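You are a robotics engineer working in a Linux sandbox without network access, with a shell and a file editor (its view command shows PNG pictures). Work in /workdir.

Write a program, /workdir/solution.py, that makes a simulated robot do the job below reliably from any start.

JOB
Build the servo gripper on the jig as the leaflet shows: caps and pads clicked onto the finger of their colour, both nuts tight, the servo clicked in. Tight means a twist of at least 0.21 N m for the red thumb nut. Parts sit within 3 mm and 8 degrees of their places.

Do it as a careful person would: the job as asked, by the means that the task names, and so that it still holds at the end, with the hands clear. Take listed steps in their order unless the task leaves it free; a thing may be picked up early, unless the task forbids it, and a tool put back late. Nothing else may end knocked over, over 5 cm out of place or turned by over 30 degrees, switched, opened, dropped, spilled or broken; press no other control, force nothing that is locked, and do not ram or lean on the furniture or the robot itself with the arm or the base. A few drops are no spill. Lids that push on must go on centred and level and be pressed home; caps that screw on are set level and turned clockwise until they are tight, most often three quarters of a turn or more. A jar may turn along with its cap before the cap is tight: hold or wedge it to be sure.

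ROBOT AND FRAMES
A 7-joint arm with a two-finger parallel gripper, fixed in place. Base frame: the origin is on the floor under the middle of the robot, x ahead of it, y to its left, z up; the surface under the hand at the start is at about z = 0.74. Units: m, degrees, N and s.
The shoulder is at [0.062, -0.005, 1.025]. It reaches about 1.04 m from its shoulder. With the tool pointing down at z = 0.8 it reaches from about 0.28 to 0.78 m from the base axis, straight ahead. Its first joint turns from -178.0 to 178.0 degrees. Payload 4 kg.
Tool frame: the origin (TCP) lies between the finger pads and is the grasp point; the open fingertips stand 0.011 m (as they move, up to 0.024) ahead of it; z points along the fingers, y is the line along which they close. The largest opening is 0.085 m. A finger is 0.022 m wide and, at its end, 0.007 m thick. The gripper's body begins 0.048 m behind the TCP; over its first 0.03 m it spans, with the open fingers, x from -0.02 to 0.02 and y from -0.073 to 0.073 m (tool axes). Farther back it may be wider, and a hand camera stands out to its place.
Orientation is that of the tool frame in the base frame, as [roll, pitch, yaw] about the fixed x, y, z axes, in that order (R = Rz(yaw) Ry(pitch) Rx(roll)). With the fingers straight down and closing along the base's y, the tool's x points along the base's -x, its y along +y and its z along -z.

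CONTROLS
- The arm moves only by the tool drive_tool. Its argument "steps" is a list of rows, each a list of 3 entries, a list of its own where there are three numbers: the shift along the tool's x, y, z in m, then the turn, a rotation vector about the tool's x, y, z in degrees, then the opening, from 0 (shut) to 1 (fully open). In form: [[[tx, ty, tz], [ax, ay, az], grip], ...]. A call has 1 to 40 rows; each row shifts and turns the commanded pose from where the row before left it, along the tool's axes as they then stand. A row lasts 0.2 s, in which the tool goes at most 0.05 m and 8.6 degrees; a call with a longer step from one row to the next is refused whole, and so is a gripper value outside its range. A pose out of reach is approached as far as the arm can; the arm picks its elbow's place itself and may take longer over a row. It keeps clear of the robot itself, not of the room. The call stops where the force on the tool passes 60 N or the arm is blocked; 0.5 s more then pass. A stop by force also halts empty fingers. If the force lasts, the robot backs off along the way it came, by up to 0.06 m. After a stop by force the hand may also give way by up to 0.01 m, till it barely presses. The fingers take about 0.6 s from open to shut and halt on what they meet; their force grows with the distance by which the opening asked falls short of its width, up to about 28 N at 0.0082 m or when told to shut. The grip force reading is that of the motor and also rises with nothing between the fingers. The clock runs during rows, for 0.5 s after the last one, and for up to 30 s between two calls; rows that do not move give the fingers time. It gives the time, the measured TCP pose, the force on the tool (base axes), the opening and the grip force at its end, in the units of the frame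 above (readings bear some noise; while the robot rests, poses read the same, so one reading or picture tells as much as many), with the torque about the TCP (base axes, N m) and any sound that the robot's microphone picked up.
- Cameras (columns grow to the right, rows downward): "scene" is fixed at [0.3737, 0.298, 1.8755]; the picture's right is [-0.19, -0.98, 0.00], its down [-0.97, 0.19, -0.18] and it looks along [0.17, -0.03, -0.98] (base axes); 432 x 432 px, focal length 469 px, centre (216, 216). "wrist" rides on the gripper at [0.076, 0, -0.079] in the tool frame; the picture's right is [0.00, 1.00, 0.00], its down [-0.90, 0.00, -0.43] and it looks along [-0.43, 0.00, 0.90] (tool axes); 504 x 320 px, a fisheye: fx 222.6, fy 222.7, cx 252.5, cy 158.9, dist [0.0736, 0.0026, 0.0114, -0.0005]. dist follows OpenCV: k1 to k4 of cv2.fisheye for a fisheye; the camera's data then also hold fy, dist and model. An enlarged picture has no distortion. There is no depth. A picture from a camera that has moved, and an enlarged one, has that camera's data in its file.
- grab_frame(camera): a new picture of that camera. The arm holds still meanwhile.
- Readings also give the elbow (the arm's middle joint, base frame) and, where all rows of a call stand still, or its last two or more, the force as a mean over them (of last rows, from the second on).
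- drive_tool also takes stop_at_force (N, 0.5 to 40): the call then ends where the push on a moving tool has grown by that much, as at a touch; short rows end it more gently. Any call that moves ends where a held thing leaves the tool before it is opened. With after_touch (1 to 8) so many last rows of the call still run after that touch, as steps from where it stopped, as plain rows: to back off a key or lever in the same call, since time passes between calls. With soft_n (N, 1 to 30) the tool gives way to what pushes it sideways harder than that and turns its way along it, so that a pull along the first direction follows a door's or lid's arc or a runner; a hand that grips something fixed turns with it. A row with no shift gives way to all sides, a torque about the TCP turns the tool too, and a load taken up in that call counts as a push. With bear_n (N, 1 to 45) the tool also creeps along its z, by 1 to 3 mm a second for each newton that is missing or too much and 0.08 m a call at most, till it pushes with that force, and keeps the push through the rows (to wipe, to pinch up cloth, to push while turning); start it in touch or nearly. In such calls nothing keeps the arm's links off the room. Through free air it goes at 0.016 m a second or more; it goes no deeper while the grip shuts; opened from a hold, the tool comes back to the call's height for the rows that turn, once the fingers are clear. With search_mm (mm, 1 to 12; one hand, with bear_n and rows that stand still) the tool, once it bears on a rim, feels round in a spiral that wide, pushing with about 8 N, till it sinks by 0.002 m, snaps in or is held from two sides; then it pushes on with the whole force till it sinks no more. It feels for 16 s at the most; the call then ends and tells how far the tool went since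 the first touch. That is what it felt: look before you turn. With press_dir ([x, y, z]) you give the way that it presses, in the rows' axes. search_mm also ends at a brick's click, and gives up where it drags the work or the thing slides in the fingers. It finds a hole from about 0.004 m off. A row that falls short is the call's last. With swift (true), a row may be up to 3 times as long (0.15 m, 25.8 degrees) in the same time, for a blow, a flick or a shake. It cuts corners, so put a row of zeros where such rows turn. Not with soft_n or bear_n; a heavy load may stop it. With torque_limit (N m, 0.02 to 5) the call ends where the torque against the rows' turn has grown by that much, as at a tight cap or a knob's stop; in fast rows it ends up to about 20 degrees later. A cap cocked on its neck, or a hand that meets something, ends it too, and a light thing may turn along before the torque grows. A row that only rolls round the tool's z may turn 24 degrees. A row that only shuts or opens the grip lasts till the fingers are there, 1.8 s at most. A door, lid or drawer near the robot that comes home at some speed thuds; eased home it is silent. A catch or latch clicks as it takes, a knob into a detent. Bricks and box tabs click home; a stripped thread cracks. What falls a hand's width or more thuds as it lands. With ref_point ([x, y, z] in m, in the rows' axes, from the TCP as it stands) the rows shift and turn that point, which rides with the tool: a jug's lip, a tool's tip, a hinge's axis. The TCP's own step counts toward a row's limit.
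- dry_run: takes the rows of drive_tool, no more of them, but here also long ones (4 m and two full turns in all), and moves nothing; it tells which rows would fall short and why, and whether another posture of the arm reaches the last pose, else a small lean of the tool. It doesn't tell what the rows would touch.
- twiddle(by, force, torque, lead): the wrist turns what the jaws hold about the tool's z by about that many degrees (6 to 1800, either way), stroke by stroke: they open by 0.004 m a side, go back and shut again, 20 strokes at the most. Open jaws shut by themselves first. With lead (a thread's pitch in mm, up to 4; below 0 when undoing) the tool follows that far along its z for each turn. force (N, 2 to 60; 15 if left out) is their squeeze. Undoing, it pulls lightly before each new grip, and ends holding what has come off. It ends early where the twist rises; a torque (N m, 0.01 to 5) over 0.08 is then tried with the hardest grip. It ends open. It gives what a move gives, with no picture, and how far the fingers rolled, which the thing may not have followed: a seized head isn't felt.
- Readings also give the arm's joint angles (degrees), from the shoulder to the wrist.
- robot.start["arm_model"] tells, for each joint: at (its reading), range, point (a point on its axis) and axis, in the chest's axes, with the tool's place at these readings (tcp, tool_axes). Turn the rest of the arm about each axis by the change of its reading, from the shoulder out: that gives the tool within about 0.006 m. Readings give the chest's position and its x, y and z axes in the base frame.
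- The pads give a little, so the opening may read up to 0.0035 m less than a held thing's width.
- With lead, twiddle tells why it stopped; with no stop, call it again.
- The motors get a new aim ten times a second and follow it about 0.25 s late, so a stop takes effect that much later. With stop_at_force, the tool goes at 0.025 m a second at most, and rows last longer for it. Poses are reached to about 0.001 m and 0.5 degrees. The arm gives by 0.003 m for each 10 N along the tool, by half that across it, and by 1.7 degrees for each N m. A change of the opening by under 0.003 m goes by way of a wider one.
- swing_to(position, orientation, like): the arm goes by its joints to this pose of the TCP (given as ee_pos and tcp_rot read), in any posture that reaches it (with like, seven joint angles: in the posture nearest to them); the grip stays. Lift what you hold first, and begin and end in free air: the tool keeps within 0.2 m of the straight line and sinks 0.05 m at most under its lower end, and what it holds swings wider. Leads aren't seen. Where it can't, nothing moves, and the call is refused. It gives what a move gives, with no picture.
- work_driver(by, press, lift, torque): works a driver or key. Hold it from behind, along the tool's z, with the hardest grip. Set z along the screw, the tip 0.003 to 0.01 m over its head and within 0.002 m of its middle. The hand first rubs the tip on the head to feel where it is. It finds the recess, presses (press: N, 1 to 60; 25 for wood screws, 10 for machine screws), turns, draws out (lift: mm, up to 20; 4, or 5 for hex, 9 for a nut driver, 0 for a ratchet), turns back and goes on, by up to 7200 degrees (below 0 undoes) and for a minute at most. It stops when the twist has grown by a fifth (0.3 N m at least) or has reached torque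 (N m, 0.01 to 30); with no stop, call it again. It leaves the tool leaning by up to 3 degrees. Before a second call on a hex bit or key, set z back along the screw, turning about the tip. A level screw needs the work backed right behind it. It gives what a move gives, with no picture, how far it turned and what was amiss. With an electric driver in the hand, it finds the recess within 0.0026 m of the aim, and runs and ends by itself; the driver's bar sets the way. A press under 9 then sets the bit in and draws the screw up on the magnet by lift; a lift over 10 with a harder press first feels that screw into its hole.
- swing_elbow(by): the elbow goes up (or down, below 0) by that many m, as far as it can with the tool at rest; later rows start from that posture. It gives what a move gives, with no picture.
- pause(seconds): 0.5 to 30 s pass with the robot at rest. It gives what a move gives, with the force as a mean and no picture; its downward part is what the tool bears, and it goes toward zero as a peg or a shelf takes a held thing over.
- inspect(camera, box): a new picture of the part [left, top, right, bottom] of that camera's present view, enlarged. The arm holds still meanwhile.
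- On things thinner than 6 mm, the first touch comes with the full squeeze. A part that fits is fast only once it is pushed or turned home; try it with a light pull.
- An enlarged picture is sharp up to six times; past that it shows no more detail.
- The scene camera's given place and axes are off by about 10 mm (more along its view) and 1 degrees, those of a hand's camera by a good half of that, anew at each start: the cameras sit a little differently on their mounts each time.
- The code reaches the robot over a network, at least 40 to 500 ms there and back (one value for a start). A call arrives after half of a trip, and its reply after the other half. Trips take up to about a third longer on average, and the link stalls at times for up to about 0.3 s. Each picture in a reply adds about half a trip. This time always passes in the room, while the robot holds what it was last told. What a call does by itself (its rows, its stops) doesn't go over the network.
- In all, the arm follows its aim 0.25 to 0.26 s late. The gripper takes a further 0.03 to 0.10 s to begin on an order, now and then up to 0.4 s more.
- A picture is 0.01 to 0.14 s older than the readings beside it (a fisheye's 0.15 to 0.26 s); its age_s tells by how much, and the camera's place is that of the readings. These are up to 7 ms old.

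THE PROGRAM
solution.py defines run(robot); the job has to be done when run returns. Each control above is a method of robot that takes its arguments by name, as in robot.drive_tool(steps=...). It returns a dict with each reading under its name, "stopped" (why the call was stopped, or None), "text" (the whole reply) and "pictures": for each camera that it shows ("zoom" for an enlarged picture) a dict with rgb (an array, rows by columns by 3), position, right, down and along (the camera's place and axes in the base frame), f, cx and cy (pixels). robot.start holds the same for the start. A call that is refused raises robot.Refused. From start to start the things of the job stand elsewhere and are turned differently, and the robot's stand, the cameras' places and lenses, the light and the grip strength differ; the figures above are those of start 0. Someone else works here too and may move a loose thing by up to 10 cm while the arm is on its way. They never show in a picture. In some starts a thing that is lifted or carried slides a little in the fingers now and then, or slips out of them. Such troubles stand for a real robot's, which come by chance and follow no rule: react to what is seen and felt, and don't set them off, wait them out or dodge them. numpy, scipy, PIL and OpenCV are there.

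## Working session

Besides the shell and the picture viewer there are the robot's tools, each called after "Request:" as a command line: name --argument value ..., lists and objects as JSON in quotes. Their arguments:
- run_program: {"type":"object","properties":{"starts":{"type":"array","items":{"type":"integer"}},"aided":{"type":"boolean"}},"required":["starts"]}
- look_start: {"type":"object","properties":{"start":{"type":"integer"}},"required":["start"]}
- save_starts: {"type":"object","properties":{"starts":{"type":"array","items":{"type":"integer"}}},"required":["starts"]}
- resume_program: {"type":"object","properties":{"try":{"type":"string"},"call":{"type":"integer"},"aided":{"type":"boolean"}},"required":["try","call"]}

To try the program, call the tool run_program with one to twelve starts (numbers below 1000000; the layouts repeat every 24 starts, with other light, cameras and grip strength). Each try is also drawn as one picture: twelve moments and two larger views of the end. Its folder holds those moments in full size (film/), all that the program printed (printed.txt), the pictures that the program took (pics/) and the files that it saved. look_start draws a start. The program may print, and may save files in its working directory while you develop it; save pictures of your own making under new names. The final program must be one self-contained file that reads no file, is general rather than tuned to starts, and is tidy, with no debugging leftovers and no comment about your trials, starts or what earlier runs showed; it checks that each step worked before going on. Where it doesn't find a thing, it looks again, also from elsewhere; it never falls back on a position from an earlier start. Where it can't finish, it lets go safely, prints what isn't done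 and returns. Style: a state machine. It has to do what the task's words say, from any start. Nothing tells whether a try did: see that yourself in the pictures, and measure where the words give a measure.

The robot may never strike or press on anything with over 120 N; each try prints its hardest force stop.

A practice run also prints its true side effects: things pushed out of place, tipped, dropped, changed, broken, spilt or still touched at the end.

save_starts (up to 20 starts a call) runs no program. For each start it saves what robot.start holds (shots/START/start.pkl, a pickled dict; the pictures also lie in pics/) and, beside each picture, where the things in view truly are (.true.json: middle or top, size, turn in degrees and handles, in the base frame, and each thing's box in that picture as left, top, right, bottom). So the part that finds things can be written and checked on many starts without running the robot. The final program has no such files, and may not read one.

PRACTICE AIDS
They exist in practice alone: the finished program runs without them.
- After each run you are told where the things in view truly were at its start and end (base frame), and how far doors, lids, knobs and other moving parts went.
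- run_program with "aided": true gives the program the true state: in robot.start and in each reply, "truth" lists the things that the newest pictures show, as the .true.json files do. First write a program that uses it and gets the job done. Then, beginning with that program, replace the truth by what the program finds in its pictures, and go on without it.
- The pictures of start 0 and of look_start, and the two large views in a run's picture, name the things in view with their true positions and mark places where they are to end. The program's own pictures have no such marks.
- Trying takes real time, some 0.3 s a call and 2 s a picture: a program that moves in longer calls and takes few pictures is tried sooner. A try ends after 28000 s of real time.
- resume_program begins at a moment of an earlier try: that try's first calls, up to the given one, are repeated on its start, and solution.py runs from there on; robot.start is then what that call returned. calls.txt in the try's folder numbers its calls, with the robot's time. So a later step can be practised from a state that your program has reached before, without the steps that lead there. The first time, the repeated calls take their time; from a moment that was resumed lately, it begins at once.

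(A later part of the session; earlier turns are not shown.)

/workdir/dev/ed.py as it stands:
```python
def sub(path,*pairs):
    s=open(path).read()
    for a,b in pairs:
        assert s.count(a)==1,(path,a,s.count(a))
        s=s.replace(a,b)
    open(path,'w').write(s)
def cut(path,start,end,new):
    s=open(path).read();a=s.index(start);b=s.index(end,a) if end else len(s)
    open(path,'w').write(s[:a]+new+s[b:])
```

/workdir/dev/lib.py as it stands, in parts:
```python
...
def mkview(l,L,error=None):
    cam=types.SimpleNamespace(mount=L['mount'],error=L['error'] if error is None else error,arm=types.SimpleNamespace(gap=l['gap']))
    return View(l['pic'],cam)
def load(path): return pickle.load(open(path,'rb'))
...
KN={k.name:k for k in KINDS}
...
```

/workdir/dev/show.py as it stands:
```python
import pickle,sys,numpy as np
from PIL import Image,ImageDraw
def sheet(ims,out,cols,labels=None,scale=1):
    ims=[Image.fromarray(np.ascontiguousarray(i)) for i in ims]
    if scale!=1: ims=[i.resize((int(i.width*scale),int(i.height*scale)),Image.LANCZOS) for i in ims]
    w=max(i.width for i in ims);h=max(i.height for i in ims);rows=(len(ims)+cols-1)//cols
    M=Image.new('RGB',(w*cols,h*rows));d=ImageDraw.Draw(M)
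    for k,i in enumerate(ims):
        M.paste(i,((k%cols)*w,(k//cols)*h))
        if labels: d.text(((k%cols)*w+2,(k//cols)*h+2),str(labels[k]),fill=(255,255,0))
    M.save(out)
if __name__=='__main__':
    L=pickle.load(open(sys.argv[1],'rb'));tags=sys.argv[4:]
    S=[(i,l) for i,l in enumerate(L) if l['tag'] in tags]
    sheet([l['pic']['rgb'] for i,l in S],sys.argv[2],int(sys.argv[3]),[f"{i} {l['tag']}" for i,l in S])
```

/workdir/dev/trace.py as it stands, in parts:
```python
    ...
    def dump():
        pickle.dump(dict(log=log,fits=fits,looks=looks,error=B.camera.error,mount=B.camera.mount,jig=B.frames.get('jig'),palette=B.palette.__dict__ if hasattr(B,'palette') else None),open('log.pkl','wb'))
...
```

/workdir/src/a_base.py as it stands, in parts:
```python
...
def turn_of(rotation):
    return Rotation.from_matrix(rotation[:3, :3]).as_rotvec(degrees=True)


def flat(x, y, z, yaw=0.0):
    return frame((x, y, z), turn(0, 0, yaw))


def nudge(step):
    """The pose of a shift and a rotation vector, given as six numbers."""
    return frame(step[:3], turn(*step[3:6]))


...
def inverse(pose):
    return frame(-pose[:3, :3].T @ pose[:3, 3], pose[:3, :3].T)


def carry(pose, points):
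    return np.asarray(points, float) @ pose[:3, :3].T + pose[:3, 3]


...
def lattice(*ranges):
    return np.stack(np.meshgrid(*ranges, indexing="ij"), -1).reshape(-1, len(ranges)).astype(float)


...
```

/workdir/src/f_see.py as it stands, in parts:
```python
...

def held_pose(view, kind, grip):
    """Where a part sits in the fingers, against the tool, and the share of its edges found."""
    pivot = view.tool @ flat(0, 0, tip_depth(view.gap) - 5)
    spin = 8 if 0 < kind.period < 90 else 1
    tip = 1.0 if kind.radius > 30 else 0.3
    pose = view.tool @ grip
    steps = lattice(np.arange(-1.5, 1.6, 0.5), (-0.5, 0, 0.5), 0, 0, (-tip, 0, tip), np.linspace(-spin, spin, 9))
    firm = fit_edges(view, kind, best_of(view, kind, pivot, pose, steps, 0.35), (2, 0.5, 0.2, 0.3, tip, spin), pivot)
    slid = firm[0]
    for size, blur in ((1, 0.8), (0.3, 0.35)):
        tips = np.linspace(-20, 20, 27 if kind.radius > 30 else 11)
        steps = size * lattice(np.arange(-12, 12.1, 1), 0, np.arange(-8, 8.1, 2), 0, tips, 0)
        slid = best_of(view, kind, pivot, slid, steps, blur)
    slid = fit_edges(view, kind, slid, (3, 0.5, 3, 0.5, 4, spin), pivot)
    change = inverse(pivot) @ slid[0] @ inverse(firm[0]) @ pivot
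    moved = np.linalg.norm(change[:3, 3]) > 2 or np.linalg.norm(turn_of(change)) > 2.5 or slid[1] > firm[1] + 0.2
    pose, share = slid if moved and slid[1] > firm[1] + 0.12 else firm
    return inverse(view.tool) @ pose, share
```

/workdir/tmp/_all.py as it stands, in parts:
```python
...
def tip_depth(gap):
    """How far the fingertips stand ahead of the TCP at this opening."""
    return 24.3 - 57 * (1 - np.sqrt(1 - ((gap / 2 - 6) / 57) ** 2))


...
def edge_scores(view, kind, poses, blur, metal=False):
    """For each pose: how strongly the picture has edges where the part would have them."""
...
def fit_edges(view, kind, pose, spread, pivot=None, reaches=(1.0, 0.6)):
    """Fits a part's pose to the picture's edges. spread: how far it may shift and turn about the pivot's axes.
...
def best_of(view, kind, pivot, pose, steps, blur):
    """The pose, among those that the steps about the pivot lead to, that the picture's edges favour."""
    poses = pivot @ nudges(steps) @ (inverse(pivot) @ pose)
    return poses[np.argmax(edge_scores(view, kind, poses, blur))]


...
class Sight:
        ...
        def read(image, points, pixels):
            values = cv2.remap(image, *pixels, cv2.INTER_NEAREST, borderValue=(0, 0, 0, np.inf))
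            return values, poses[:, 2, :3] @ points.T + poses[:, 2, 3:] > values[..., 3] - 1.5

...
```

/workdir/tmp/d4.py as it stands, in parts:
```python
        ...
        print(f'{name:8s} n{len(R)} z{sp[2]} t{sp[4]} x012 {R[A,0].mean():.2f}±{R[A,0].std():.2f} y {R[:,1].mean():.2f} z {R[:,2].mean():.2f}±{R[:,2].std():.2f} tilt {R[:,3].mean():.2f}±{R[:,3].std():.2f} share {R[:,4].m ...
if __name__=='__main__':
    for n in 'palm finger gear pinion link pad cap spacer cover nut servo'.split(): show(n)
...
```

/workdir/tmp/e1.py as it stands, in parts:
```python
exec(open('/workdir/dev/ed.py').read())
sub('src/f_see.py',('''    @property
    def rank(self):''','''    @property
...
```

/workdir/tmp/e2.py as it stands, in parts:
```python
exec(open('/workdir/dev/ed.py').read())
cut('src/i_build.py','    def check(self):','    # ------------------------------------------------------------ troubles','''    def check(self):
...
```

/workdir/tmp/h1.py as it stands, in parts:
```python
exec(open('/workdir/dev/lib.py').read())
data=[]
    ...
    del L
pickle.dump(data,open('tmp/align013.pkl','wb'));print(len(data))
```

```bash
cd /workdir && cat > tmp/h2.py <<'EOF'
exec(open('/workdir/dev/lib.py').read())
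data=load('tmp/align013.pkl')
def both(view,kind,grip):
    pivot = view.tool @ flat(0, 0, tip_depth(view.gap) - 5)
    spin = 8 if 0 < kind.period < 90 else 1
    tip = 1.0 if kind.radius > 30 else 0.3
    pose = view.tool @ grip
    steps = lattice(np.arange(-1.5, 1.6, 0.5), (-0.5, 0, 0.5), 0, 0, (-tip, 0, tip), np.linspace(-spin, spin, 9))
    firm = fit_edges(view, kind, best_of(view, kind, pivot, pose, steps, 0.35), (2, 0.5, 0.2, 0.3, tip, spin), pivot)
    slid = firm[0]
    for size, blur in ((1, 0.8), (0.3, 0.35)):
        tips = np.linspace(-20, 20, 27 if kind.radius > 30 else 11)
        steps = size * lattice(np.arange(-12, 12.1, 1), 0, np.arange(-8, 8.1, 2), 0, tips, 0)
        slid = best_of(view, kind, pivot, slid, steps, blur)
    slid = fit_edges(view, kind, slid, (3, 0.5, 3, 0.5, 4, spin), pivot)
    return firm,slid,pivot
if __name__=='__main__':
  for r,i,n,l,L in sorted(data,key=lambda d:d[2][-4:]):
    k=KN[n];v=mkview(l,L);f,s,piv=both(v,k,l['grip'])
    def d(p):
        c=inverse(piv)@p@inverse(v.tool@l['grip'])@piv;return f"{c[0,3]:5.1f} {c[2,3]:5.1f} {turn_of(c)[1]:5.1f}"
    e=edge_scores(v,k,np.array([f[0],s[0],f[0]]),0.25)
    print(r[-1],i,f'{n:16s}',d(f[0]),f'{f[1]:.2f} {e[0]:.2f} |',d(s[0]),f'{s[1]:.2f} {e[1]:.2f}')
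EOF
python3 tmp/h2.py
```

```text
0 28 green gear arm     0.1   0.0  -0.3 0.76 0.66 |   0.0   0.2  -0.4 0.76 0.66
0 31 orange gear arm   -0.4  -0.0  -0.2 0.83 0.72 |  -0.3  -0.3  -0.1 0.88 0.72
1 24 green gear arm     0.5   0.1   1.2 0.74 0.66 |  -0.6   2.1   0.0 0.66 0.66
1 27 orange gear arm   -0.0   0.1   1.0 0.77 0.70 |  -0.6   1.3   0.1 0.83 0.70
3 24 green gear arm    -0.2  -0.3  -0.0 0.69 0.71 |   0.3  -1.1   0.5 0.76 0.72
3 27 orange gear arm   -0.6  -0.0  -0.7 0.75 0.69 |  -0.6  -0.1  -0.7 0.76 0.69
4 26 green gear arm    -0.2   0.1  -0.0 0.68 0.64 |  -0.5   0.5  -0.3 0.67 0.63
4 30 orange gear arm   -0.1  -0.1   0.0 0.73 0.72 |   0.2  -0.6   0.3 0.75 0.72
5 23 green gear arm     0.3   0.1   0.5 0.84 0.75 |   0.2   0.2   0.4 0.84 0.74
5 26 orange gear arm    0.3   0.1   0.5 0.84 0.73 |   0.0   0.5   0.2 0.83 0.72
6 23 green gear arm    -0.2   0.2  -0.3 0.68 0.65 |  -0.6   0.6  -0.6 0.66 0.64
6 27 orange gear arm   -0.0   0.0   0.1 0.90 0.71 |  -0.1   0.0   0.1 0.90 0.71
0 50 green cap          0.5   0.2  -0.4 0.87 0.77 |  -0.0   1.1  -0.5 0.90 0.77
0 54 green cap          0.3   0.2  -0.4 0.96 0.76 |  -0.1   0.9  -0.5 0.92 0.76
0 57 orange cap         0.1   0.3  -0.2 0.94 0.79 |  -0.5   1.2  -0.1 0.94 0.80
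0 60 orange cap         0.3   0.2  -0.4 0.99 0.80 |  -0.1   0.7  -0.6 0.99 0.80
1 49 green cap          0.0   0.4  -0.4 0.91 0.78 |  -1.1   2.0  -0.3 0.89 0.80
1 52 green cap          0.1   0.4  -0.4 0.88 0.74 |  -1.0   1.9  -0.7 0.88 0.76
1 55 orange cap         0.4   0.4  -0.3 0.94 0.78 |  -0.4   1.6  -0.3 0.90 0.79
1 59 orange cap         0.4   0.4  -0.4 0.92 0.77 |  -0.7   1.9  -0.1 0.96 0.76
3 49 green cap          0.1   0.0  -0.1 0.88 0.77 |   0.1   0.0   0.1 0.88 0.76
3 53 green cap         -1.0  -0.1  -0.4 0.94 0.75 |  -0.7  -0.5  -0.7 0.93 0.76
3 56 orange cap        -1.1   0.0  -0.2 0.91 0.79 |  -1.2   0.1   0.1 0.91 0.78
3 59 orange cap        -0.1  -0.2   0.1 0.90 0.76 |   0.2  -0.6  -0.3 0.93 0.77
4 50 green cap         -0.6   0.2  -0.3 0.90 0.78 |  -0.9   0.7  -0.2 0.90 0.77
4 53 green cap         -0.4   0.1  -0.3 0.90 0.75 |  -0.5   0.3  -0.4 0.88 0.75
4 56 orange cap        -0.7   0.2  -0.4 0.90 0.79 |  -1.1   0.7  -0.6 0.89 0.79
4 59 orange cap        -0.5   0.1  -0.4 0.93 0.75 |  -0.6   0.2  -0.6 0.90 0.76
5 45 green cap          0.4   0.3  -0.3 0.92 0.79 |  -0.2   1.2  -0.2 0.90 0.79
5 48 green cap          0.4   0.2  -0.3 0.87 0.75 |  -0.4   1.4  -0.4 0.88 0.76
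5 51 orange cap         0.3   0.3  -0.3 0.93 0.79 |  -0.5   1.5  -0.3 0.94 0.80
5 54 orange cap         0.5   0.3  -0.5 0.90 0.78 |  -0.1   1.1  -0.5 0.94 0.79
6 46 green cap          0.2   0.4  -0.3 0.90 0.77 |  -0.5   1.2  -0.3 0.90 0.78
6 49 green cap         -0.5   0.2  -0.4 0.83 0.74 |  -0.8   0.6  -0.3 0.86 0.74
6 52 orange cap        -0.4   0.4  -0.3 0.88 0.79 |  -1.0   1.1   1.4 0.97 0.82
6 56 orange cap        -0.2   0.2   0.5 0.95 0.78 |  -0.6   0.6   1.0 0.92 0.80
0 72 thumb nut          0.1   0.2  -0.3 0.97 0.84 |  -0.6   1.1  -1.1 1.00 0.85
0 75 thumb nut          0.4   0.1  -0.5 0.97 0.85 |  -0.1   0.8  -1.2 0.97 0.85
1 71 thumb nut          0.5   0.4  -0.0 0.81 0.82 |  -1.0   2.3  -1.5 0.99 0.86
3 74 thumb nut         -0.8  -0.0  -0.6 0.98 0.86 |  -0.9   0.1  -1.1 0.97 0.86
3 77 thumb nut         -0.6   0.1  -0.6 0.96 0.84 |  -0.9   0.4  -1.1 0.96 0.84
4 73 thumb nut         -0.7   0.1  -0.5 0.90 0.83 |  -1.6   1.0  -1.6 0.93 0.84
4 76 thumb nut         -1.0   0.2  -0.3 0.86 0.84 |  -2.1   1.3  -1.3 0.94 0.85
5 70 thumb nut          0.8   0.2  -0.0 0.83 0.83 |  -0.4   1.7  -1.3 1.00 0.85
5 73 thumb nut          0.4   0.3  -0.2 0.89 0.82 |  -0.6   1.5  -1.0 0.99 0.83
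6 71 thumb nut          0.1   0.2  -0.3 0.84 0.84 |  -1.1   1.4  -1.4 0.94 0.85
6 74 thumb nut         -0.3   0.2   0.1 0.82 0.80 |  -1.4   1.4  -0.8 0.91 0.82
0 44 green pad          0.4  -0.1  -0.1 0.99 0.69 |   0.5  -0.2  -0.3 0.84 0.69
0 47 orange pad        -0.2  -0.2  -0.6 0.99 0.74 |  -0.1  -0.4  -0.7 0.99 0.73
1 43 green pad          0.2   0.5   0.2 0.84 0.66 |  -0.2   1.0  -0.0 0.92 0.66
1 46 orange pad         0.3   0.5   0.3 0.95 0.69 |  -0.2   1.1   0.2 0.97 0.67
3 41 green pad         -0.8  -0.3   0.3 0.89 0.69 |  -0.0  -1.1   0.9 0.96 0.71
3 45 orange pad        -0.4  -0.2   0.2 0.82 0.70 |   0.6  -1.2   0.9 0.95 0.72
4 44 green pad          0.1  -0.3  -0.1 0.95 0.72 |   0.3  -0.5  -0.2 0.93 0.72
4 47 orange pad        -0.5  -0.3  -0.3 0.96 0.71 |   0.1  -1.0   0.1 1.00 0.72
5 39 green pad          0.4   0.1  -0.6 0.72 0.62 |   0.2   0.2   0.1 0.95 0.68
5 42 orange pad         0.5  -0.0   0.3 1.00 0.77 |   0.6  -0.0   0.2 0.95 0.76
6 40 green pad         -0.4  -0.1  -0.1 0.80 0.65 |  -0.3  -0.2   0.6 0.95 0.72
6 43 orange pad        -0.6  -0.2   0.3 0.92 0.73 |  -0.2  -0.6   0.6 0.87 0.74
0 63 spacer             0.3   0.1   0.6 0.96 0.84 |   0.0   0.4   1.1 0.96 0.84
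0 66 spacer             0.4   0.1   0.7 0.99 0.84 |   0.1   0.5   1.5 0.99 0.84
1 62 spacer             0.4   0.3   0.7 0.95 0.85 |  -0.3   1.4   1.4 0.97 0.86
1 65 spacer             0.9   0.3   0.5 0.94 0.74 |  -0.2   1.8   1.2 0.97 0.77
3 63 spacer            -0.0   0.1   0.7 0.93 0.87 |  -0.2   0.3   1.4 0.94 0.87
3 67 spacer            -0.1   0.2   0.8 0.92 0.77 |  -0.3   0.6   1.8 0.94 0.79
4 62 spacer            -0.2  -0.1   0.6 0.93 0.86 |   0.1  -0.5   1.1 0.94 0.86
4 66 spacer            -0.1   0.0   0.7 0.91 0.79 |  -0.0  -0.0   1.4 0.91 0.79
5 57 spacer             1.0   0.2   0.6 0.94 0.85 |   0.6   0.8   1.1 0.96 0.86
5 60 spacer             0.9   0.2   0.4 0.94 0.81 |   0.2   1.3   1.3 0.93 0.83
6 59 spacer             0.3  -0.1   0.5 0.91 0.86 |   0.5  -0.3   0.9 0.90 0.86
6 63 spacer            -0.2   0.0   0.5 0.87 0.71 |  -0.1  -0.1   1.3 0.87 0.71
0 78 servo             -0.1   0.3  -0.0 0.90 0.78 |  -0.4   0.9   0.2 0.89 0.79
3 80 servo             -1.4  -0.1   0.6 0.91 0.78 |  -1.3  -0.3   0.9 0.91 0.79
4 80 servo              0.1   0.3   0.6 0.90 0.79 |   0.0   0.5   0.7 0.92 0.79
6 78 servo             -0.8   0.3   0.5 0.93 0.78 |  -0.9   0.5   0.5 0.94 0.78
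0 37 link               0.3   0.1   0.0 0.79 0.74 |  -0.0   0.8  -0.5 0.70 0.74
0 41 link               0.3   0.0   0.0 0.82 0.72 |   0.2   0.3  -0.3 0.76 0.72
1 33 link              -0.5   0.3   1.0 0.77 0.71 |  -1.6   2.2  -0.6 0.77 0.76
1 40 link              -1.2   0.3   1.1 0.80 0.69 |  -2.1   2.1  -0.5 0.72 0.71
3 33 link              -0.8  -0.0  -0.3 0.74 0.75 |  -0.7  -0.1  -0.3 0.73 0.75
3 38 link              -0.6  -0.1  -0.4 0.71 0.71 |  -0.6  -0.2  -0.4 0.76 0.71
4 36 link              -0.1   0.1  -0.0 0.78 0.73 |  -0.3   0.5  -0.4 0.79 0.74
4 40 link              -0.3   0.1   0.1 0.77 0.72 |  -0.5   0.5  -0.2 0.78 0.72
5 33 link               0.7   0.2   0.7 0.73 0.74 |  -0.2   1.8  -0.6 0.72 0.77
5 36 link               0.6   0.2   0.6 0.84 0.74 |  -0.0   1.5  -0.6 0.75 0.75
6 33 link               0.5   0.2  -0.0 0.78 0.73 |   0.3   0.6  -0.4 0.80 0.74
6 37 link               1.0  -0.2  -0.8 0.85 0.73 |   1.0  -0.4  -0.8 0.83 0.73
0 18 green finger       0.4   0.0  -0.5 0.91 0.67 |   0.4   0.0  -0.4 0.90 0.66
0 24 orange finger      0.1   0.1  -1.2 0.80 0.68 |   0.1   0.4  -1.0 0.80 0.68
1 17 green finger       0.3   0.2  -0.7 0.74 0.64 |   0.0   0.9  -0.1 0.78 0.65
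1 20 orange finger      0.2   0.5  -1.6 0.81 0.66 |  -0.2   1.3  -0.8 0.88 0.69
3 17 green finger      -0.4  -0.4   0.4 0.86 0.66 |  -0.3  -0.6   0.3 0.88 0.66
3 20 orange finger     -0.0  -0.3  -0.1 0.92 0.69 |   0.1  -0.6  -0.3 0.94 0.70
4 17 green finger      -0.4  -0.1  -0.0 0.92 0.67 |  -0.3  -0.2  -0.1 0.92 0.67
4 23 orange finger     -0.1  -0.0  -0.6 0.85 0.69 |  -0.1  -0.0  -0.5 0.87 0.69
5 17 green finger      -1.4   0.2  -0.9 0.76 0.67 |  -1.5   0.6  -0.9 0.78 0.68
5 20 orange finger      1.0   0.3  -1.3 0.86 0.71 |   0.8   1.0  -0.6 0.92 0.71
6 17 green finger       0.5   0.1  -0.5 0.89 0.70 |   0.5   0.3  -0.3 0.86 0.70
6 20 orange finger     -0.1   0.2  -1.4 0.82 0.68 |  -0.2   0.7  -1.2 0.81 0.68
0 34 pinion             0.1   0.1   0.2 0.95 0.80 |  -0.3   0.8   0.2 0.93 0.80
1 30 pinion             0.5   0.2   0.3 0.84 0.79 |  -1.1   2.5   1.0 0.93 0.80
3 30 pinion            -0.2  -0.0   0.5 0.95 0.78 |  -0.3   0.1   1.0 0.93 0.78
4 33 pinion            -0.4   0.1   0.5 0.96 0.79 |  -1.0   0.9   1.1 0.97 0.79
5 30 pinion             0.8   0.1  -0.1 0.89 0.79 |  -0.3   1.8   0.9 0.93 0.79
6 30 pinion            -0.4   0.2   0.3 0.94 0.77 |  -1.2   1.2   0.7 0.93 0.78
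0 69 cover              0.5   0.2   0.1 0.70 0.63 |   0.4   0.4   0.2 0.74 0.63
1 68 cover              1.1   0.3  -0.2 0.51 0.61 |  -0.7   1.5  -0.2 0.82 0.69
3 71 cover             -0.2  -0.7   0.3 0.78 0.70 |  -0.2  -0.9   0.3 0.81 0.70
4 69 cover             -0.3  -0.1  -0.2 0.75 0.68 |  -0.3  -0.2  -0.4 0.74 0.67
5 64 cover              1.4   0.1   1.1 0.56 0.53 |  -1.3   4.7  -1.0 0.67 0.67
6 68 cover              0.1   0.1  -0.0 0.76 0.68 |   0.1   0.2   0.0 0.76 0.68
0 14 palm               0.2   0.2  -0.2 0.83 0.73 |   0.2   0.2  -0.2 0.85 0.73
1 14 palm               1.2  -0.2   0.6 0.54 0.62 |  -0.4   1.7  -0.1 0.95 0.80
3 14 palm              -0.1  -0.5   0.0 0.96 0.81 |  -0.1  -0.6   0.1 0.96 0.82
4 14 palm               0.2  -0.0   0.2 0.93 0.80 |   0.2  -0.0   0.2 0.93 0.80
5 14 palm               0.1   0.4  -0.4 0.89 0.79 |   0.1   0.5  -0.4 0.90 0.79
6 14 palm               0.5   0.3   0.1 0.91 0.78 |   0.5   0.3   0.1 0.89 0.78
```

```bash
cd /workdir && cat > tmp/h3.py <<'EOF'
__name__='x'
exec(open('/workdir/tmp/h2.py').read())
out=[]
for r,i,n,l,L in data:
    if r[-1] not in '0146': continue
    k=KN[n];v=mkview(l,L);g=l['grip'];f0,s0,piv=both(v,k,g)
    for d in ((0,0,0,0,0,0),(0,0,-2,0,0,0),(0,0,-4,0,0,0),(3,0,0,0,0,0),(-4,0,-3,0,7,0),(0,0,0,0,4,0)):
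        p0=flat(0,0,tip_depth(v.gap)-5);g0=p0@nudge(np.array(d,float))@inverse(p0)@g
        f,s,_=both(v,k,g0);e=edge_scores(v,k,np.array([f[0],s[0],f[0]]),0.25);e2=[edge_scores(v,k,p[None],0.25)[0] for p in (f[0],s[0])]
        err=[carry(inverse(v.tool)@p[0],k.middle)-carry(g,k.middle) for p in (f,s)]
        change=inverse(piv)@s[0]@inverse(f[0])@piv
        out.append(dict(n=n,d=d,sh=(f[1],s[1]),e=e[:2],e2=e2,err=err,tilt=[turn_of(inverse(v.tool)@p[0]@inverse(g))[1] for p in (f,s)],mv=(np.linalg.norm(change[:3,3]),np.linalg.norm(turn_of(change)))))
pickle.dump(out,open('tmp/h3.pkl','wb'))
EOF
time python3 tmp/h3.py; cat > tmp/h4.py <<'EOF'
import pickle,numpy as np
out=pickle.load(open('/workdir/tmp/h3.pkl','rb'))
rules={'old':lambda o:(o['mv'][0]>2 or o['mv'][1]>2.5 or o['sh'][1]>o['sh'][0]+0.2) and o['sh'][1]>o['sh'][0]+0.12,
 'e.06':lambda o:o['e2'][1]>o['e2'][0]+0.06,
 'e.04':lambda o:o['e2'][1]>o['e2'][0]+0.04,
 'sum.2':lambda o:o['sh'][1]-o['sh'][0]+2*(o['e2'][1]-o['e2'][0])>0.2,
 'sum.25':lambda o:o['sh'][1]-o['sh'][0]+3*(o['e2'][1]-o['e2'][0])>0.25,
 'z3':lambda o:o['sh'][1]-o['sh'][0]+3*(o['e2'][1]-o['e2'][0])>0.35-0.08*o['mv'][0],
 'slid':lambda o:True,'firm':lambda o:False}
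ds=sorted({o['d'] for o in out})
print(ds)
for name,r in rules.items():
    row=[]
    for d in ds:
        os=[o for o in out if o['d']==d];E=np.array([o['err'][int(r(o))] for o in os]);T=np.array([o['tilt'][int(r(o))] for o in os])
        row.append(f"{np.mean([r(o) for o in os]):.2f} x{np.sqrt((E[:,0]**2).mean()):.2f} bad{(np.abs(E[:,0])>1.3).mean():.2f} t{(np.abs(T)>2).mean():.2f}")
    print(f'{name:7s}',' | '.join(row))
EOF
python3 tmp/h4.py
```

```text
[(-4, 0, -3, 0, 7, 0), (0, 0, -4, 0, 0, 0), (0, 0, -2, 0, 0, 0), (0, 0, 0, 0, 0, 0), (0, 0, 0, 0, 4, 0), (3, 0, 0, 0, 0, 0)]
old     0.94 x0.93 bad0.17 t0.14 | 0.91 x1.32 bad0.15 t0.08 | 0.58 x1.06 bad0.27 t0.03 | 0.04 x0.45 bad0.01 t0.00 | 0.49 x0.72 bad0.06 t0.29 | 0.53 x1.59 bad0.17 t0.05
e.06    1.00 x0.86 bad0.13 t0.12 | 0.97 x1.31 bad0.15 t0.06 | 0.49 x1.11 bad0.32 t0.03 | 0.04 x0.42 bad0.00 t0.00 | 0.47 x0.75 bad0.09 t0.32 | 0.58 x1.69 bad0.15 t0.06
e.04    1.00 x0.86 bad0.13 t0.12 | 1.00 x1.28 bad0.14 t0.08 | 0.72 x0.96 bad0.19 t0.00 | 0.06 x0.48 bad0.03 t0.00 | 0.62 x0.75 bad0.10 t0.27 | 0.63 x1.68 bad0.15 t0.06
sum.2   1.00 x0.86 bad0.13 t0.12 | 0.99 x1.28 bad0.14 t0.06 | 0.71 x1.01 bad0.23 t0.01 | 0.05 x0.45 bad0.01 t0.00 | 0.58 x0.71 bad0.08 t0.26 | 0.63 x1.69 bad0.15 t0.06
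sum.25  1.00 x0.86 bad0.13 t0.12 | 0.99 x1.28 bad0.14 t0.06 | 0.67 x1.04 bad0.26 t0.01 | 0.05 x0.45 bad0.01 t0.00 | 0.58 x0.71 bad0.08 t0.26 | 0.62 x1.69 bad0.15 t0.06
z3      1.00 x0.86 bad0.13 t0.12 | 0.99 x1.28 bad0.14 t0.06 | 0.82 x0.88 bad0.14 t0.00 | 0.05 x0.45 bad0.01 t0.00 | 0.56 x0.74 bad0.09 t0.27 | 0.67 x2.10 bad0.15 t0.08
slid    1.00 x0.86 bad0.13 t0.12 | 1.00 x1.28 bad0.14 t0.08 | 1.00 x0.75 bad0.10 t0.00 | 1.00 x0.73 bad0.09 t0.00 | 1.00 x0.74 bad0.10 t0.01 | 1.00 x2.09 bad0.15 t0.08
firm    0.00 x2.80 bad0.85 t1.00 | 0.00 x1.53 bad0.46 t0.09 | 0.00 x1.32 bad0.53 t0.06 | 0.00 x0.46 bad0.00 t0.00 | 0.00 x0.90 bad0.13 t0.72 | 0.00 x1.71 bad0.36 t0.00
real	6m0.665s
user	5m27.414s
sys	0m35.709s
```

```bash
cd /workdir && cat >> tmp/h4.py <<'EOF'
for d in ((3,0,0,0,0,0),(0,0,-4,0,0,0)):
    for o in out:
        if o['d']==d and abs(o['err'][int(rules['e.04'](o))][0])>1.3: print(d[:3],o['n'],np.round(o['err'],1).tolist(),np.round(o['sh'],2),np.round(o['e2'],2),np.round(o['tilt'],1))
EOF
python3 tmp/h4.py | tail -n +10
```

```text
(3, 0, 0) link [[1.4, 0.0, 0.2], [-1.7, -0.3, 2.2]] [0.53 0.77] [0.59 0.75] [-1.5 -0.6]
(3, 0, 0) link [[1.1, 0.1, 0.1], [-2.2, -0.2, 2.1]] [0.48 0.72] [0.56 0.71] [-1.6 -0.5]
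(3, 0, 0) green cap [[1.8, 0.8, -0.0], [5.1, 1.1, -4.2]] [0.57 0.74] [0.53 0.66] [-0.4 21.3]
(3, 0, 0) green cap [[1.4, 0.8, 0.0], [11.2, 1.2, 7.6]] [0.53 0.6 ] [0.55 0.59] [-0.5  4.5]
(3, 0, 0) thumb nut [[0.7, -0.1, 0.3], [-1.3, -0.2, 2.2]] [0.81 0.99] [0.81 0.86] [ 0.4 -1.5]
(3, 0, 0) pinion [[4.5, 0.3, -0.0], [-4.2, -0.3, 4.0]] [0.47 0.7 ] [0.45 0.7 ] [-0.3 -1.6]
(3, 0, 0) thumb nut [[1.1, 0.6, -0.1], [-2.3, -0.4, 1.3]] [0.22 0.94] [0.31 0.85] [ 0.3 -1.3]
(3, 0, 0) pinion [[1.4, 1.0, -0.1], [-6.8, 0.1, 5.9]] [0.39 0.66] [0.43 0.64] [ 0.3 -3.5]
(3, 0, 0) green cap [[1.6, -0.7, -0.1], [5.2, -0.5, -4.7]] [0.37 0.75] [0.44 0.62] [-0.6 17.7]
(3, 0, 0) orange cap [[1.6, 0.9, -0.1], [5.6, 0.8, -4.7]] [0.59 0.71] [0.49 0.63] [-0.6 18.3]
(3, 0, 0) orange cap [[1.2, -0.9, -0.0], [6.2, -0.6, -5.4]] [0.34 0.68] [0.5  0.63] [-0.5 17.9]
(3, 0, 0) thumb nut [[1.0, -0.5, 0.0], [-1.4, -0.3, 1.0]] [0.36 0.62] [0.47 0.7 ] [ 0.3 -1.3]
(0, 0, -4) pinion [[1.0, 0.3, -4.0], [-2.0, -0.3, 3.6]] [0.39 0.78] [0.45 0.74] [0.4 0.1]
(0, 0, -4) link [[0.6, 0.3, -3.8], [-1.7, -0.2, 2.1]] [0.49 0.75] [0.51 0.75] [-0.3 -0.5]
(0, 0, -4) link [[0.2, 0.7, -3.8], [-1.6, -0.1, 1.3]] [0.56 0.79] [0.5  0.71] [0.2 0.4]
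(0, 0, -4) orange cap [[-1.2, 0.8, -4.0], [4.5, 1.0, -3.3]] [0.51 0.69] [0.44 0.65] [ 0.2 18.9]
(0, 0, -4) pinion [[0.7, 0.7, -4.0], [-3.9, -0.4, 3.7]] [0.42 0.73] [0.48 0.7 ] [ 0.3 -1.3]
(0, 0, -4) thumb nut [[1.8, -0.7, -3.8], [-1.9, -0.3, 1.0]] [0.46 0.93] [0.58 0.84] [-0.7 -1.6]
(0, 0, -4) thumb nut [[1.7, -0.5, -3.8], [-2.3, -0.4, 1.3]] [0.35 0.95] [0.58 0.85] [-0.5 -1.3]
(0, 0, -4) pinion [[0.7, -0.6, -4.1], [-4.6, 0.0, 4.0]] [0.41 0.66] [0.48 0.67] [ 0.4 -2.1]
(0, 0, -4) green cap [[-1.2, -0.8, -4.0], [5.7, -0.7, -4.4]] [0.36 0.76] [0.29 0.61] [ 0.2 18.4]
(0, 0, -4) thumb nut [[2.0, -0.0, -4.0], [-1.3, 0.1, 1.3]] [0.29 0.93] [0.38 0.85] [-0.3 -1.4]
(0, 0, -4) thumb nut [[2.1, 0.0, -4.0], [-1.6, 0.1, 1.4]] [0.4  0.91] [0.42 0.82] [-0.3 -0.8]
```

```bash
cd /workdir && cat > tmp/e3.py <<'EOF'
exec(open('/workdir/dev/ed.py').read())
cut('src/f_see.py','def held_pose(',None,'''def held_pose(view, kind, grip):
    """Where a part sits in the fingers, against the tool: as it was gripped, or slid, or slid and tipped."""
    pose, pivot = view.tool @ grip, view.tool @ flat(0, 0, tip_depth(view.gap) - 5)
    spin = 8 if 0 < kind.period < 90 else 1
    tip = 1.0 if kind.radius > 30 else 0.3
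    steps = lattice(np.arange(-1.5, 1.6, 0.5), (-0.5, 0, 0.5), 0, 0, (-tip, 0, tip), np.linspace(-spin, spin, 9))
    fits = [fit_edges(view, kind, best_of(view, kind, pivot, pose, steps, 0.35), (2, 0.5, 0.2, 0.3, tip, spin), pivot)]
    for tips in (np.zeros(1), np.linspace(-20, 20, 27 if kind.radius > 30 else 11)):
        slid = pose
        for size, blur in ((1, 0.6), (0.3, 0.35)):
            steps = size * lattice(np.arange(-12, 12.1, 1), 0, np.arange(-8, 8.1, 1), 0, tips, 0)
            slid = best_of(view, kind, pivot, slid, steps, blur)
        slid = best_of(view, kind, pivot, slid, lattice(0, (-0.5, 0, 0.5), 0, 0, 0, np.linspace(-spin, spin, 9)), 0.35)
        fits.append(fit_edges(view, kind, slid, (3, 0.5, 3, 0.5, tip + tips.max() / 5, spin), pivot))
    scores = np.array([edge_scores(view, kind, pose[None], 0.25)[0] for pose, _ in fits])
    pose, share = fits[np.argmax(scores - (0, 0.04, 0.06))]
    return inverse(view.tool) @ pose, share
''')
EOF
python3 tmp/e3.py; cat > tmp/h5.py <<'EOF'
import os;os.environ['OMP_NUM_THREADS']=os.environ['OPENBLAS_NUM_THREADS']='1'
import sys
exec(open('/workdir/dev/lib.py').read());cv2.setNumThreads(1)
data=load('tmp/align013.pkl');out=[];t=time.time()
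for r,i,n,l,L in data:
    if r[-1] not in sys.argv[1]: continue
    k=KN[n];v=mkview(l,L);g=l['grip']
    for d in ((0,0,0,0,0,0),(0,0,-4,0,0,0),(3,0,0,0,0,0),(-4,0,-3,0,7,0),(0,0,0,0,4,0)):
        p0=flat(0,0,tip_depth(v.gap)-5);g0=p0@nudge(np.array(d,float))@inverse(p0)@g
        p,s=held_pose(v,k,g0);e=carry(p,k.middle)-carry(g,k.middle);T=turn_of(p@inverse(g))[1]
        out.append((d,e[0],T))
        if abs(e[0])>1.4 or abs(T)>2.5: print(r[-1],i,n,d,np.round(e,1),round(T,1),round(s,2))
for d in sorted({o[0] for o in out}):
    E=np.array([o[1:] for o in out if o[0]==d]);print(d,np.sqrt((E**2).mean(0)).round(2),(np.abs(E[:,0])>1.3).mean().round(2),(np.abs(E[:,1])>2).mean().round(2))
print((time.time()-t)/len(out))
EOF
(python3 tmp/h5.py 01 > tmp/o1.txt &  python3 tmp/h5.py 46 > tmp/o2.txt; wait); cat tmp/o1.txt tmp/o2.txt
```

```text
0 50 green cap (0, 0, 0, 0, 4, 0) [ 1.  -0.3  0.2] 3.3 0.84
0 54 green cap (0, 0, 0, 0, 4, 0) [ 0.9 -0.4  0.1] 3.5 0.84
0 57 orange cap (0, 0, 0, 0, 4, 0) [ 0.6 -0.4  0.3] 3.4 0.9
0 60 orange cap (0, 0, 0, 0, 4, 0) [ 0.6 -0.4  0.2] 3.3 0.79
0 63 spacer (0, 0, 0, 0, 4, 0) [ 0.8 -0.4  0. ] 3.1 0.97
0 66 spacer (0, 0, 0, 0, 4, 0) [ 1.  -0.4  0. ] 3.1 0.99
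1 33 link (0, 0, 0, 0, 0, 0) [-1.7 -0.3  2.1] -0.5 0.78
1 33 link (0, 0, -4, 0, 0, 0) [-1.7 -0.3  2.1] -0.5 0.78
1 33 link (3, 0, 0, 0, 0, 0) [-1.7 -0.3  2.1] -0.5 0.78
1 33 link (-4, 0, -3, 0, 7, 0) [-1.7 -0.3  2.2] -0.6 0.78
1 40 link (0, 0, -4, 0, 0, 0) [-2.1 -0.2  2.1] -0.4 0.71
1 40 link (3, 0, 0, 0, 0, 0) [-2.1 -0.2  2.1] -0.4 0.71
1 40 link (-4, 0, -3, 0, 7, 0) [-2.2 -0.2  2.2] -0.5 0.72
1 49 green cap (0, 0, 0, 0, 4, 0) [-0.9 -0.2  2.2] 3.4 0.83
1 52 green cap (-4, 0, -3, 0, 7, 0) [-0.3 -0.1 -0.4] -10.1 0.94
1 55 orange cap (0, 0, 0, 0, 4, 0) [ 1.1 -0.2  0.2] 3.4 0.66
1 59 orange cap (0, 0, 0, 0, 4, 0) [ 1.1 -0.2  0.2] 3.2 0.7
1 62 spacer (0, 0, 0, 0, 4, 0) [ 1.1 -0.   0.1] 3.2 0.88
1 65 spacer (0, 0, 0, 0, 4, 0) [ 1.7 -0.1  0.1] 3.4 0.79
(-4, 0, -3, 0, 7, 0) [0.64 1.79] 0.08 0.03
(0, 0, -4, 0, 0, 0) [0.61 0.32] 0.05 0.0
(0, 0, 0, 0, 0, 0) [0.48 0.57] 0.03 0.0
(0, 0, 0, 0, 4, 0) [0.77 1.98] 0.05 0.32
(3, 0, 0, 0, 0, 0) [0.69 0.36] 0.05 0.0
1.2508399034801283
4 33 pinion (0, 0, 0, 0, 4, 0) [ 0.5 -0.4  0.1] 3.2 0.85
4 50 green cap (-4, 0, -3, 0, 7, 0) [-0.3 -0.3 -1.4] -10.6 0.96
4 50 green cap (0, 0, 0, 0, 4, 0) [-0.2 -0.3  0.2] 3.3 0.87
4 53 green cap (0, 0, 0, 0, 4, 0) [ 0.  -0.3  0. ] 3.2 0.84
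4 56 orange cap (0, 0, 0, 0, 4, 0) [-0.3 -0.4  0.1] 3.1 0.83
4 59 orange cap (0, 0, 0, 0, 4, 0) [-0.2 -0.3  0. ] 3.2 0.8
4 62 spacer (0, 0, 0, 0, 4, 0) [ 0.2 -0.3 -0. ] 3.1 0.9
4 66 spacer (0, 0, 0, 0, 4, 0) [ 0.5 -0.4  0. ] 3.2 0.93
4 73 thumb nut (-4, 0, -3, 0, 7, 0) [-1.9 -0.3  1. ] -1.6 0.93
4 73 thumb nut (0, 0, 0, 0, 4, 0) [-1.9 -0.3  1. ] -1.6 0.93
4 76 thumb nut (0, 0, -4, 0, 0, 0) [-1.7 -0.4  0.9] -0.4 0.98
4 76 thumb nut (3, 0, 0, 0, 0, 0) [-1.7 -0.4  0.9] -0.4 0.98
4 76 thumb nut (-4, 0, -3, 0, 7, 0) [-2.3 -0.4  1.3] -1.3 0.94
4 76 thumb nut (0, 0, 0, 0, 4, 0) [-2.3 -0.4  1.3] -1.3 0.94
6 46 green cap (-4, 0, -3, 0, 7, 0) [-0.2  0.1 -0.4] -11.3 0.96
6 46 green cap (0, 0, 0, 0, 4, 0) [0.7 0.  0.2] 3.2 0.89
6 49 green cap (3, 0, 0, 0, 0, 0) [-0.6  0.1 -0.8] -11.5 0.93
6 49 green cap (0, 0, 0, 0, 4, 0) [-0.   0.1  0.1] 3.1 0.81
6 52 orange cap (0, 0, 0, 0, 4, 0) [0.2 0.  0.2] 3.1 0.96
6 56 orange cap (0, 0, 0, 0, 4, 0) [0.3 0.1 0.2] 3.1 0.84
6 59 spacer (0, 0, 0, 0, 4, 0) [0.7 0.  0. ] 3.1 0.88
6 63 spacer (0, 0, 0, 0, 4, 0) [ 0.4 -0.  -0.1] 3.2 0.94
6 71 thumb nut (0, 0, 0, 0, 4, 0) [-1.4  0.1  1.4] -1.4 0.93
6 74 thumb nut (-4, 0, -3, 0, 7, 0) [-1.6  0.1  1.4] -0.8 0.91
6 74 thumb nut (0, 0, 0, 0, 4, 0) [-1.6  0.1  1.4] -0.8 0.91
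(-4, 0, -3, 0, 7, 0) [0.76 2.57] 0.1 0.05
(0, 0, -4, 0, 0, 0) [0.66 0.44] 0.02 0.0
(0, 0, 0, 0, 0, 0) [0.44 0.43] 0.0 0.0
(0, 0, 0, 0, 4, 0) [0.76 1.92] 0.1 0.32
(3, 0, 0, 0, 0, 0) [0.67 1.89] 0.02 0.02
1.3005667984485627
```

```bash
cd /workdir && for r in runs/01[34]_start*; do grep -A1 "^  insert" $r/detail.txt | grep STOP | cut -c1-130 | sed "s|^|$r |"; done; grep -c "^  insert" runs/01[34]_start*/detail.txt
```

```text
runs/013_start5    #417 681s d4 F[-0.3 -0.7 0.6] Tz -0.02 g56.2 rel[-0.6 -1.2 -20.3 -0.1 0.6 -0.3] aim[0.0 0.0 0.0 0.0 0.0 0.0] q7 -19 STOP4
runs/013_start5    #421 686s d4 F[0.2 -1.0 0.0] Tz -0.01 g56.2 rel[-0.5 -0.3 -20.7 -0.4 -0.1 0.2] aim[0.0 0.0 0.0 0.0 0.0 0.0] q7 -19 STOP4
runs/013_start5    #426 695s d5 F[-0.1 0.0 -0.6] Tz -0.01 g56.2 rel[0.2 -0.3 -20.5 -0.1 0.2 -0.1] aim[0.0 0.0 0.0 0.0 0.0 0.0] q7 -19 STOP5
runs/014_start10    #2268 5226s d4 F[-0.3 -0.4 0.7] Tz 0.00 g27.2 rel[0.8 -0.1 -18.0 0.2 -0.2 -0.0] aim[0.0 0.0 0.0 0.0 0.0 0.0] q7 -2 hardest pres
runs/014_start10    #2272 5230s d4 F[0.0 -0.4 1.8] Tz 0.03 g27.2 rel[0.7 -1.0 -17.8 0.2 -0.3 -0.1] aim[0.0 0.0 0.0 0.0 0.0 0.0] q7 -2 hardest press
runs/014_start10    #2276 5235s d4 F[0.3 -0.2 -0.6] Tz -0.01 g27.2 rel[0.8 -1.6 -17.4 -0.3 -0.6 -0.4] aim[0.0 0.0 0.0 0.0 0.0 0.0] q7 -3 hardest pr
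runs/014_start10    #2280 5239s d5 F[0.0 -0.6 0.9] Tz 0.00 g27.2 rel[0.8 1.2 -17.2 -0.0 -0.7 -0.4] aim[0.0 0.0 0.0 0.0 0.0 0.0] q7 -3 hardest press
runs/014_start10    #2300 5275s d4 F[0.2 0.0 0.3] Tz -0.01 g26.9 rel[-0.7 0.8 -17.8 0.3 0.1 -0.3] aim[0.0 0.0 0.0 0.0 0.0 0.0] q7 -4 hardest press 
runs/014_start10    #2304 5279s d4 F[0.2 -0.2 1.0] Tz -0.01 g26.9 rel[-0.6 0.4 -17.8 -0.0 -0.3 -0.3] aim[0.0 0.0 0.0 0.0 0.0 0.0] q7 -5 hardest pre
runs/014_start10    #2308 5284s d4 F[0.4 0.0 -0.1] Tz -0.02 g26.9 rel[-0.1 0.3 -17.7 0.1 -0.9 -0.5] aim[0.0 0.0 0.0 0.0 0.0 0.0] q7 -5 hardest pres
runs/014_start10    #2312 5288s d4 F[0.5 0.4 0.0] Tz -0.01 g26.9 rel[1.5 0.1 -16.5 0.1 -2.8 -0.3] aim[0.0 0.0 0.0 0.0 0.0 0.0] q7 -6 hardest press 
runs/014_start10    #2332 5323s d4 F[0.1 -0.1 0.1] Tz -0.01 g28.3 rel[1.0 -0.0 -17.8 0.1 -0.0 0.3] aim[0.0 0.0 0.0 0.0 0.0 0.0] q7 6 hardest press 
runs/014_start10    #2336 5327s d4 F[0.2 0.0 0.5] Tz 0.01 g28.3 rel[2.4 0.1 -17.0 -0.2 -1.3 0.2] aim[0.0 0.0 0.0 0.0 0.0 0.0] q7 6 hardest press of
runs/014_start10    #2340 5332s d5 F[0.6 -0.1 0.6] Tz 0.01 g28.3 rel[2.5 0.3 -17.1 0.1 -0.7 -0.1] aim[0.0 0.0 0.0 0.0 0.0 0.0] q7 7 hardest press o
runs/014_start10    #2361 5367s d4 F[0.2 -0.6 1.5] Tz -0.02 g27.3 rel[-1.0 0.2 -12.8 -0.0 -0.1 -0.7] aim[0.0 0.0 0.0 0.0 0.0 0.0] q7 -8 hardest pre
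runs/014_start10    #2365 5372s d5 F[-0.2 0.4 -0.4] Tz 0.03 g27.3 rel[-0.1 0.7 -15.5 -0.1 -0.1 -0.3] aim[0.0 0.0 0.0 0.0 0.0 0.0] q7 -9 hardest pre
runs/014_start10    #2369 5378s d5 F[-0.5 1.2 1.2] Tz 0.01 g27.3 rel[-0.1 0.7 -12.8 0.2 0.4 0.3] aim[0.0 0.0 0.0 0.0 0.0 0.0] q7 -9 hardest press o
runs/014_start10    #2373 5383s d5 F[0.1 0.5 1.2] Tz -0.01 g27.3 rel[1.2 0.2 -12.5 -0.1 -0.0 0.1] aim[0.0 0.0 0.0 0.0 0.0 0.0] q7 -9 hardest press 
runs/014_start10    #2394 5419s d4 F[0.6 0.1 1.0] Tz -0.02 g27.2 rel[0.8 0.2 -13.6 -0.0 0.2 -0.2] aim[0.0 0.0 0.0 0.0 0.0 0.0] q7 -8 hardest press 
runs/014_start10    #2398 5424s d4 F[1.0 0.7 1.2] Tz -0.03 g27.2 rel[0.8 -1.2 -12.9 -0.1 -0.2 -0.2] aim[0.0 0.0 0.0 0.0 0.0 0.0] q7 -9 hardest pres
runs/014_start10    #2402 5430s d5 F[-1.1 0.8 0.6] Tz 0.01 g27.2 rel[0.2 -0.8 -12.8 0.2 -0.1 0.3] aim[0.0 0.0 0.0 0.0 0.0 0.0] q7 -8 hardest press 
runs/014_start10    #2406 5435s d4 F[-0.2 -0.1 1.6] Tz -0.01 g27.2 rel[-0.7 0.2 -12.9 -0.0 -0.1 -0.3] aim[0.0 0.0 0.0 0.0 0.0 0.0] q7 -9 hardest pr
runs/014_start10    #2425 5470s d4 F[0.3 0.0 0.0] Tz -0.02 g27.3 rel[0.1 0.6 -13.8 0.2 0.0 -0.2] aim[0.0 0.0 0.0 0.0 0.0 0.0] q7 -8 hardest press o
runs/014_start10    #2429 5475s d4 F[0.3 1.7 1.1] Tz -0.02 g27.3 rel[-0.5 -0.7 -13.4 0.3 -0.1 0.1] aim[0.0 0.0 0.0 0.0 0.0 0.0] q7 -8 hardest press
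runs/014_start10    #2433 5480s d4 F[-0.4 0.3 1.1] Tz 0.00 g27.3 rel[0.0 0.5 -13.3 -0.3 -0.3 -0.1] aim[0.0 0.0 0.0 0.0 0.0 0.0] q7 -9 hardest press
runs/014_start10    #2437 5486s d5 F[0.6 0.5 0.7] Tz 0.00 g27.3 rel[1.0 0.5 -13.2 0.2 -0.1 -0.2] aim[0.0 0.0 0.0 0.0 0.0 0.0] q7 -8 hardest press o
runs/014_start10    #2457 5522s d4 F[-0.1 1.4 0.5] Tz 0.01 g27.8 rel[-0.9 1.6 -14.0 0.0 -0.1 0.1] aim[0.0 0.0 0.0 0.0 0.0 0.0] q7 -21 hardest press
runs/014_start10    #2461 5527s d4 F[0.8 0.0 2.0] Tz -0.02 g27.8 rel[-0.5 -1.0 -13.2 -0.0 -0.2 -0.1] aim[0.0 0.0 0.0 0.0 0.0 0.0] q7 -21 hardest pr
runs/014_start10    #2465 5532s d4 F[0.5 -0.4 1.6] Tz 0.00 g27.8 rel[0.0 -0.7 -13.6 0.3 -0.0 -0.1] aim[0.0 0.0 0.0 0.0 0.0 0.0] q7 -21 hardest pres
runs/014_start10    #2469 5537s d4 F[-0.4 -0.3 1.3] Tz 0.03 g27.8 rel[0.3 0.3 -13.6 0.0 0.0 -0.0] aim[0.0 0.0 0.0 0.0 0.0 0.0] q7 -21 hardest press
runs/014_start10    #2489 5574s d4 F[0.4 0.0 1.9] Tz -0.01 g28.2 rel[0.9 0.1 -13.6 -0.4 0.4 0.1] aim[0.0 0.0 0.0 0.0 0.0 0.0] q7 2 hardest press of
runs/014_start10    #2493 5579s d4 F[-0.3 0.5 1.1] Tz -0.03 g28.2 rel[-0.6 0.9 -13.5 0.1 0.1 0.0] aim[0.0 0.0 0.0 0.0 0.0 0.0] q7 3 hardest press o
runs/014_start10    #2497 5585s d5 F[-0.4 0.4 2.1] Tz 0.02 g28.2 rel[0.6 0.6 -12.9 -0.1 -0.5 0.1] aim[0.0 0.0 0.0 0.0 0.0 0.0] q7 3 hardest press o
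runs/014_start10    #2501 5590s d5 F[0.6 0.2 2.1] Tz -0.01 g28.2 rel[0.3 -1.0 -13.0 0.0 -0.3 -0.2] aim[0.0 0.0 0.0 0.0 0.0 0.0] q7 3 hardest press 
runs/013_start0/detail.txt:20
runs/013_start1/detail.txt:18
runs/013_start3/detail.txt:24
runs/013_start4/detail.txt:21
runs/013_start5/detail.txt:22
runs/013_start6/detail.txt:20
runs/014_start1/detail.txt:19
runs/014_start10/detail.txt:41
runs/014_start11/detail.txt:0
runs/014_start2/detail.txt:15
runs/014_start5/detail.txt:1
runs/014_start7/detail.txt:18
runs/014_start8/detail.txt:20
runs/014_start9/detail.txt:18
```

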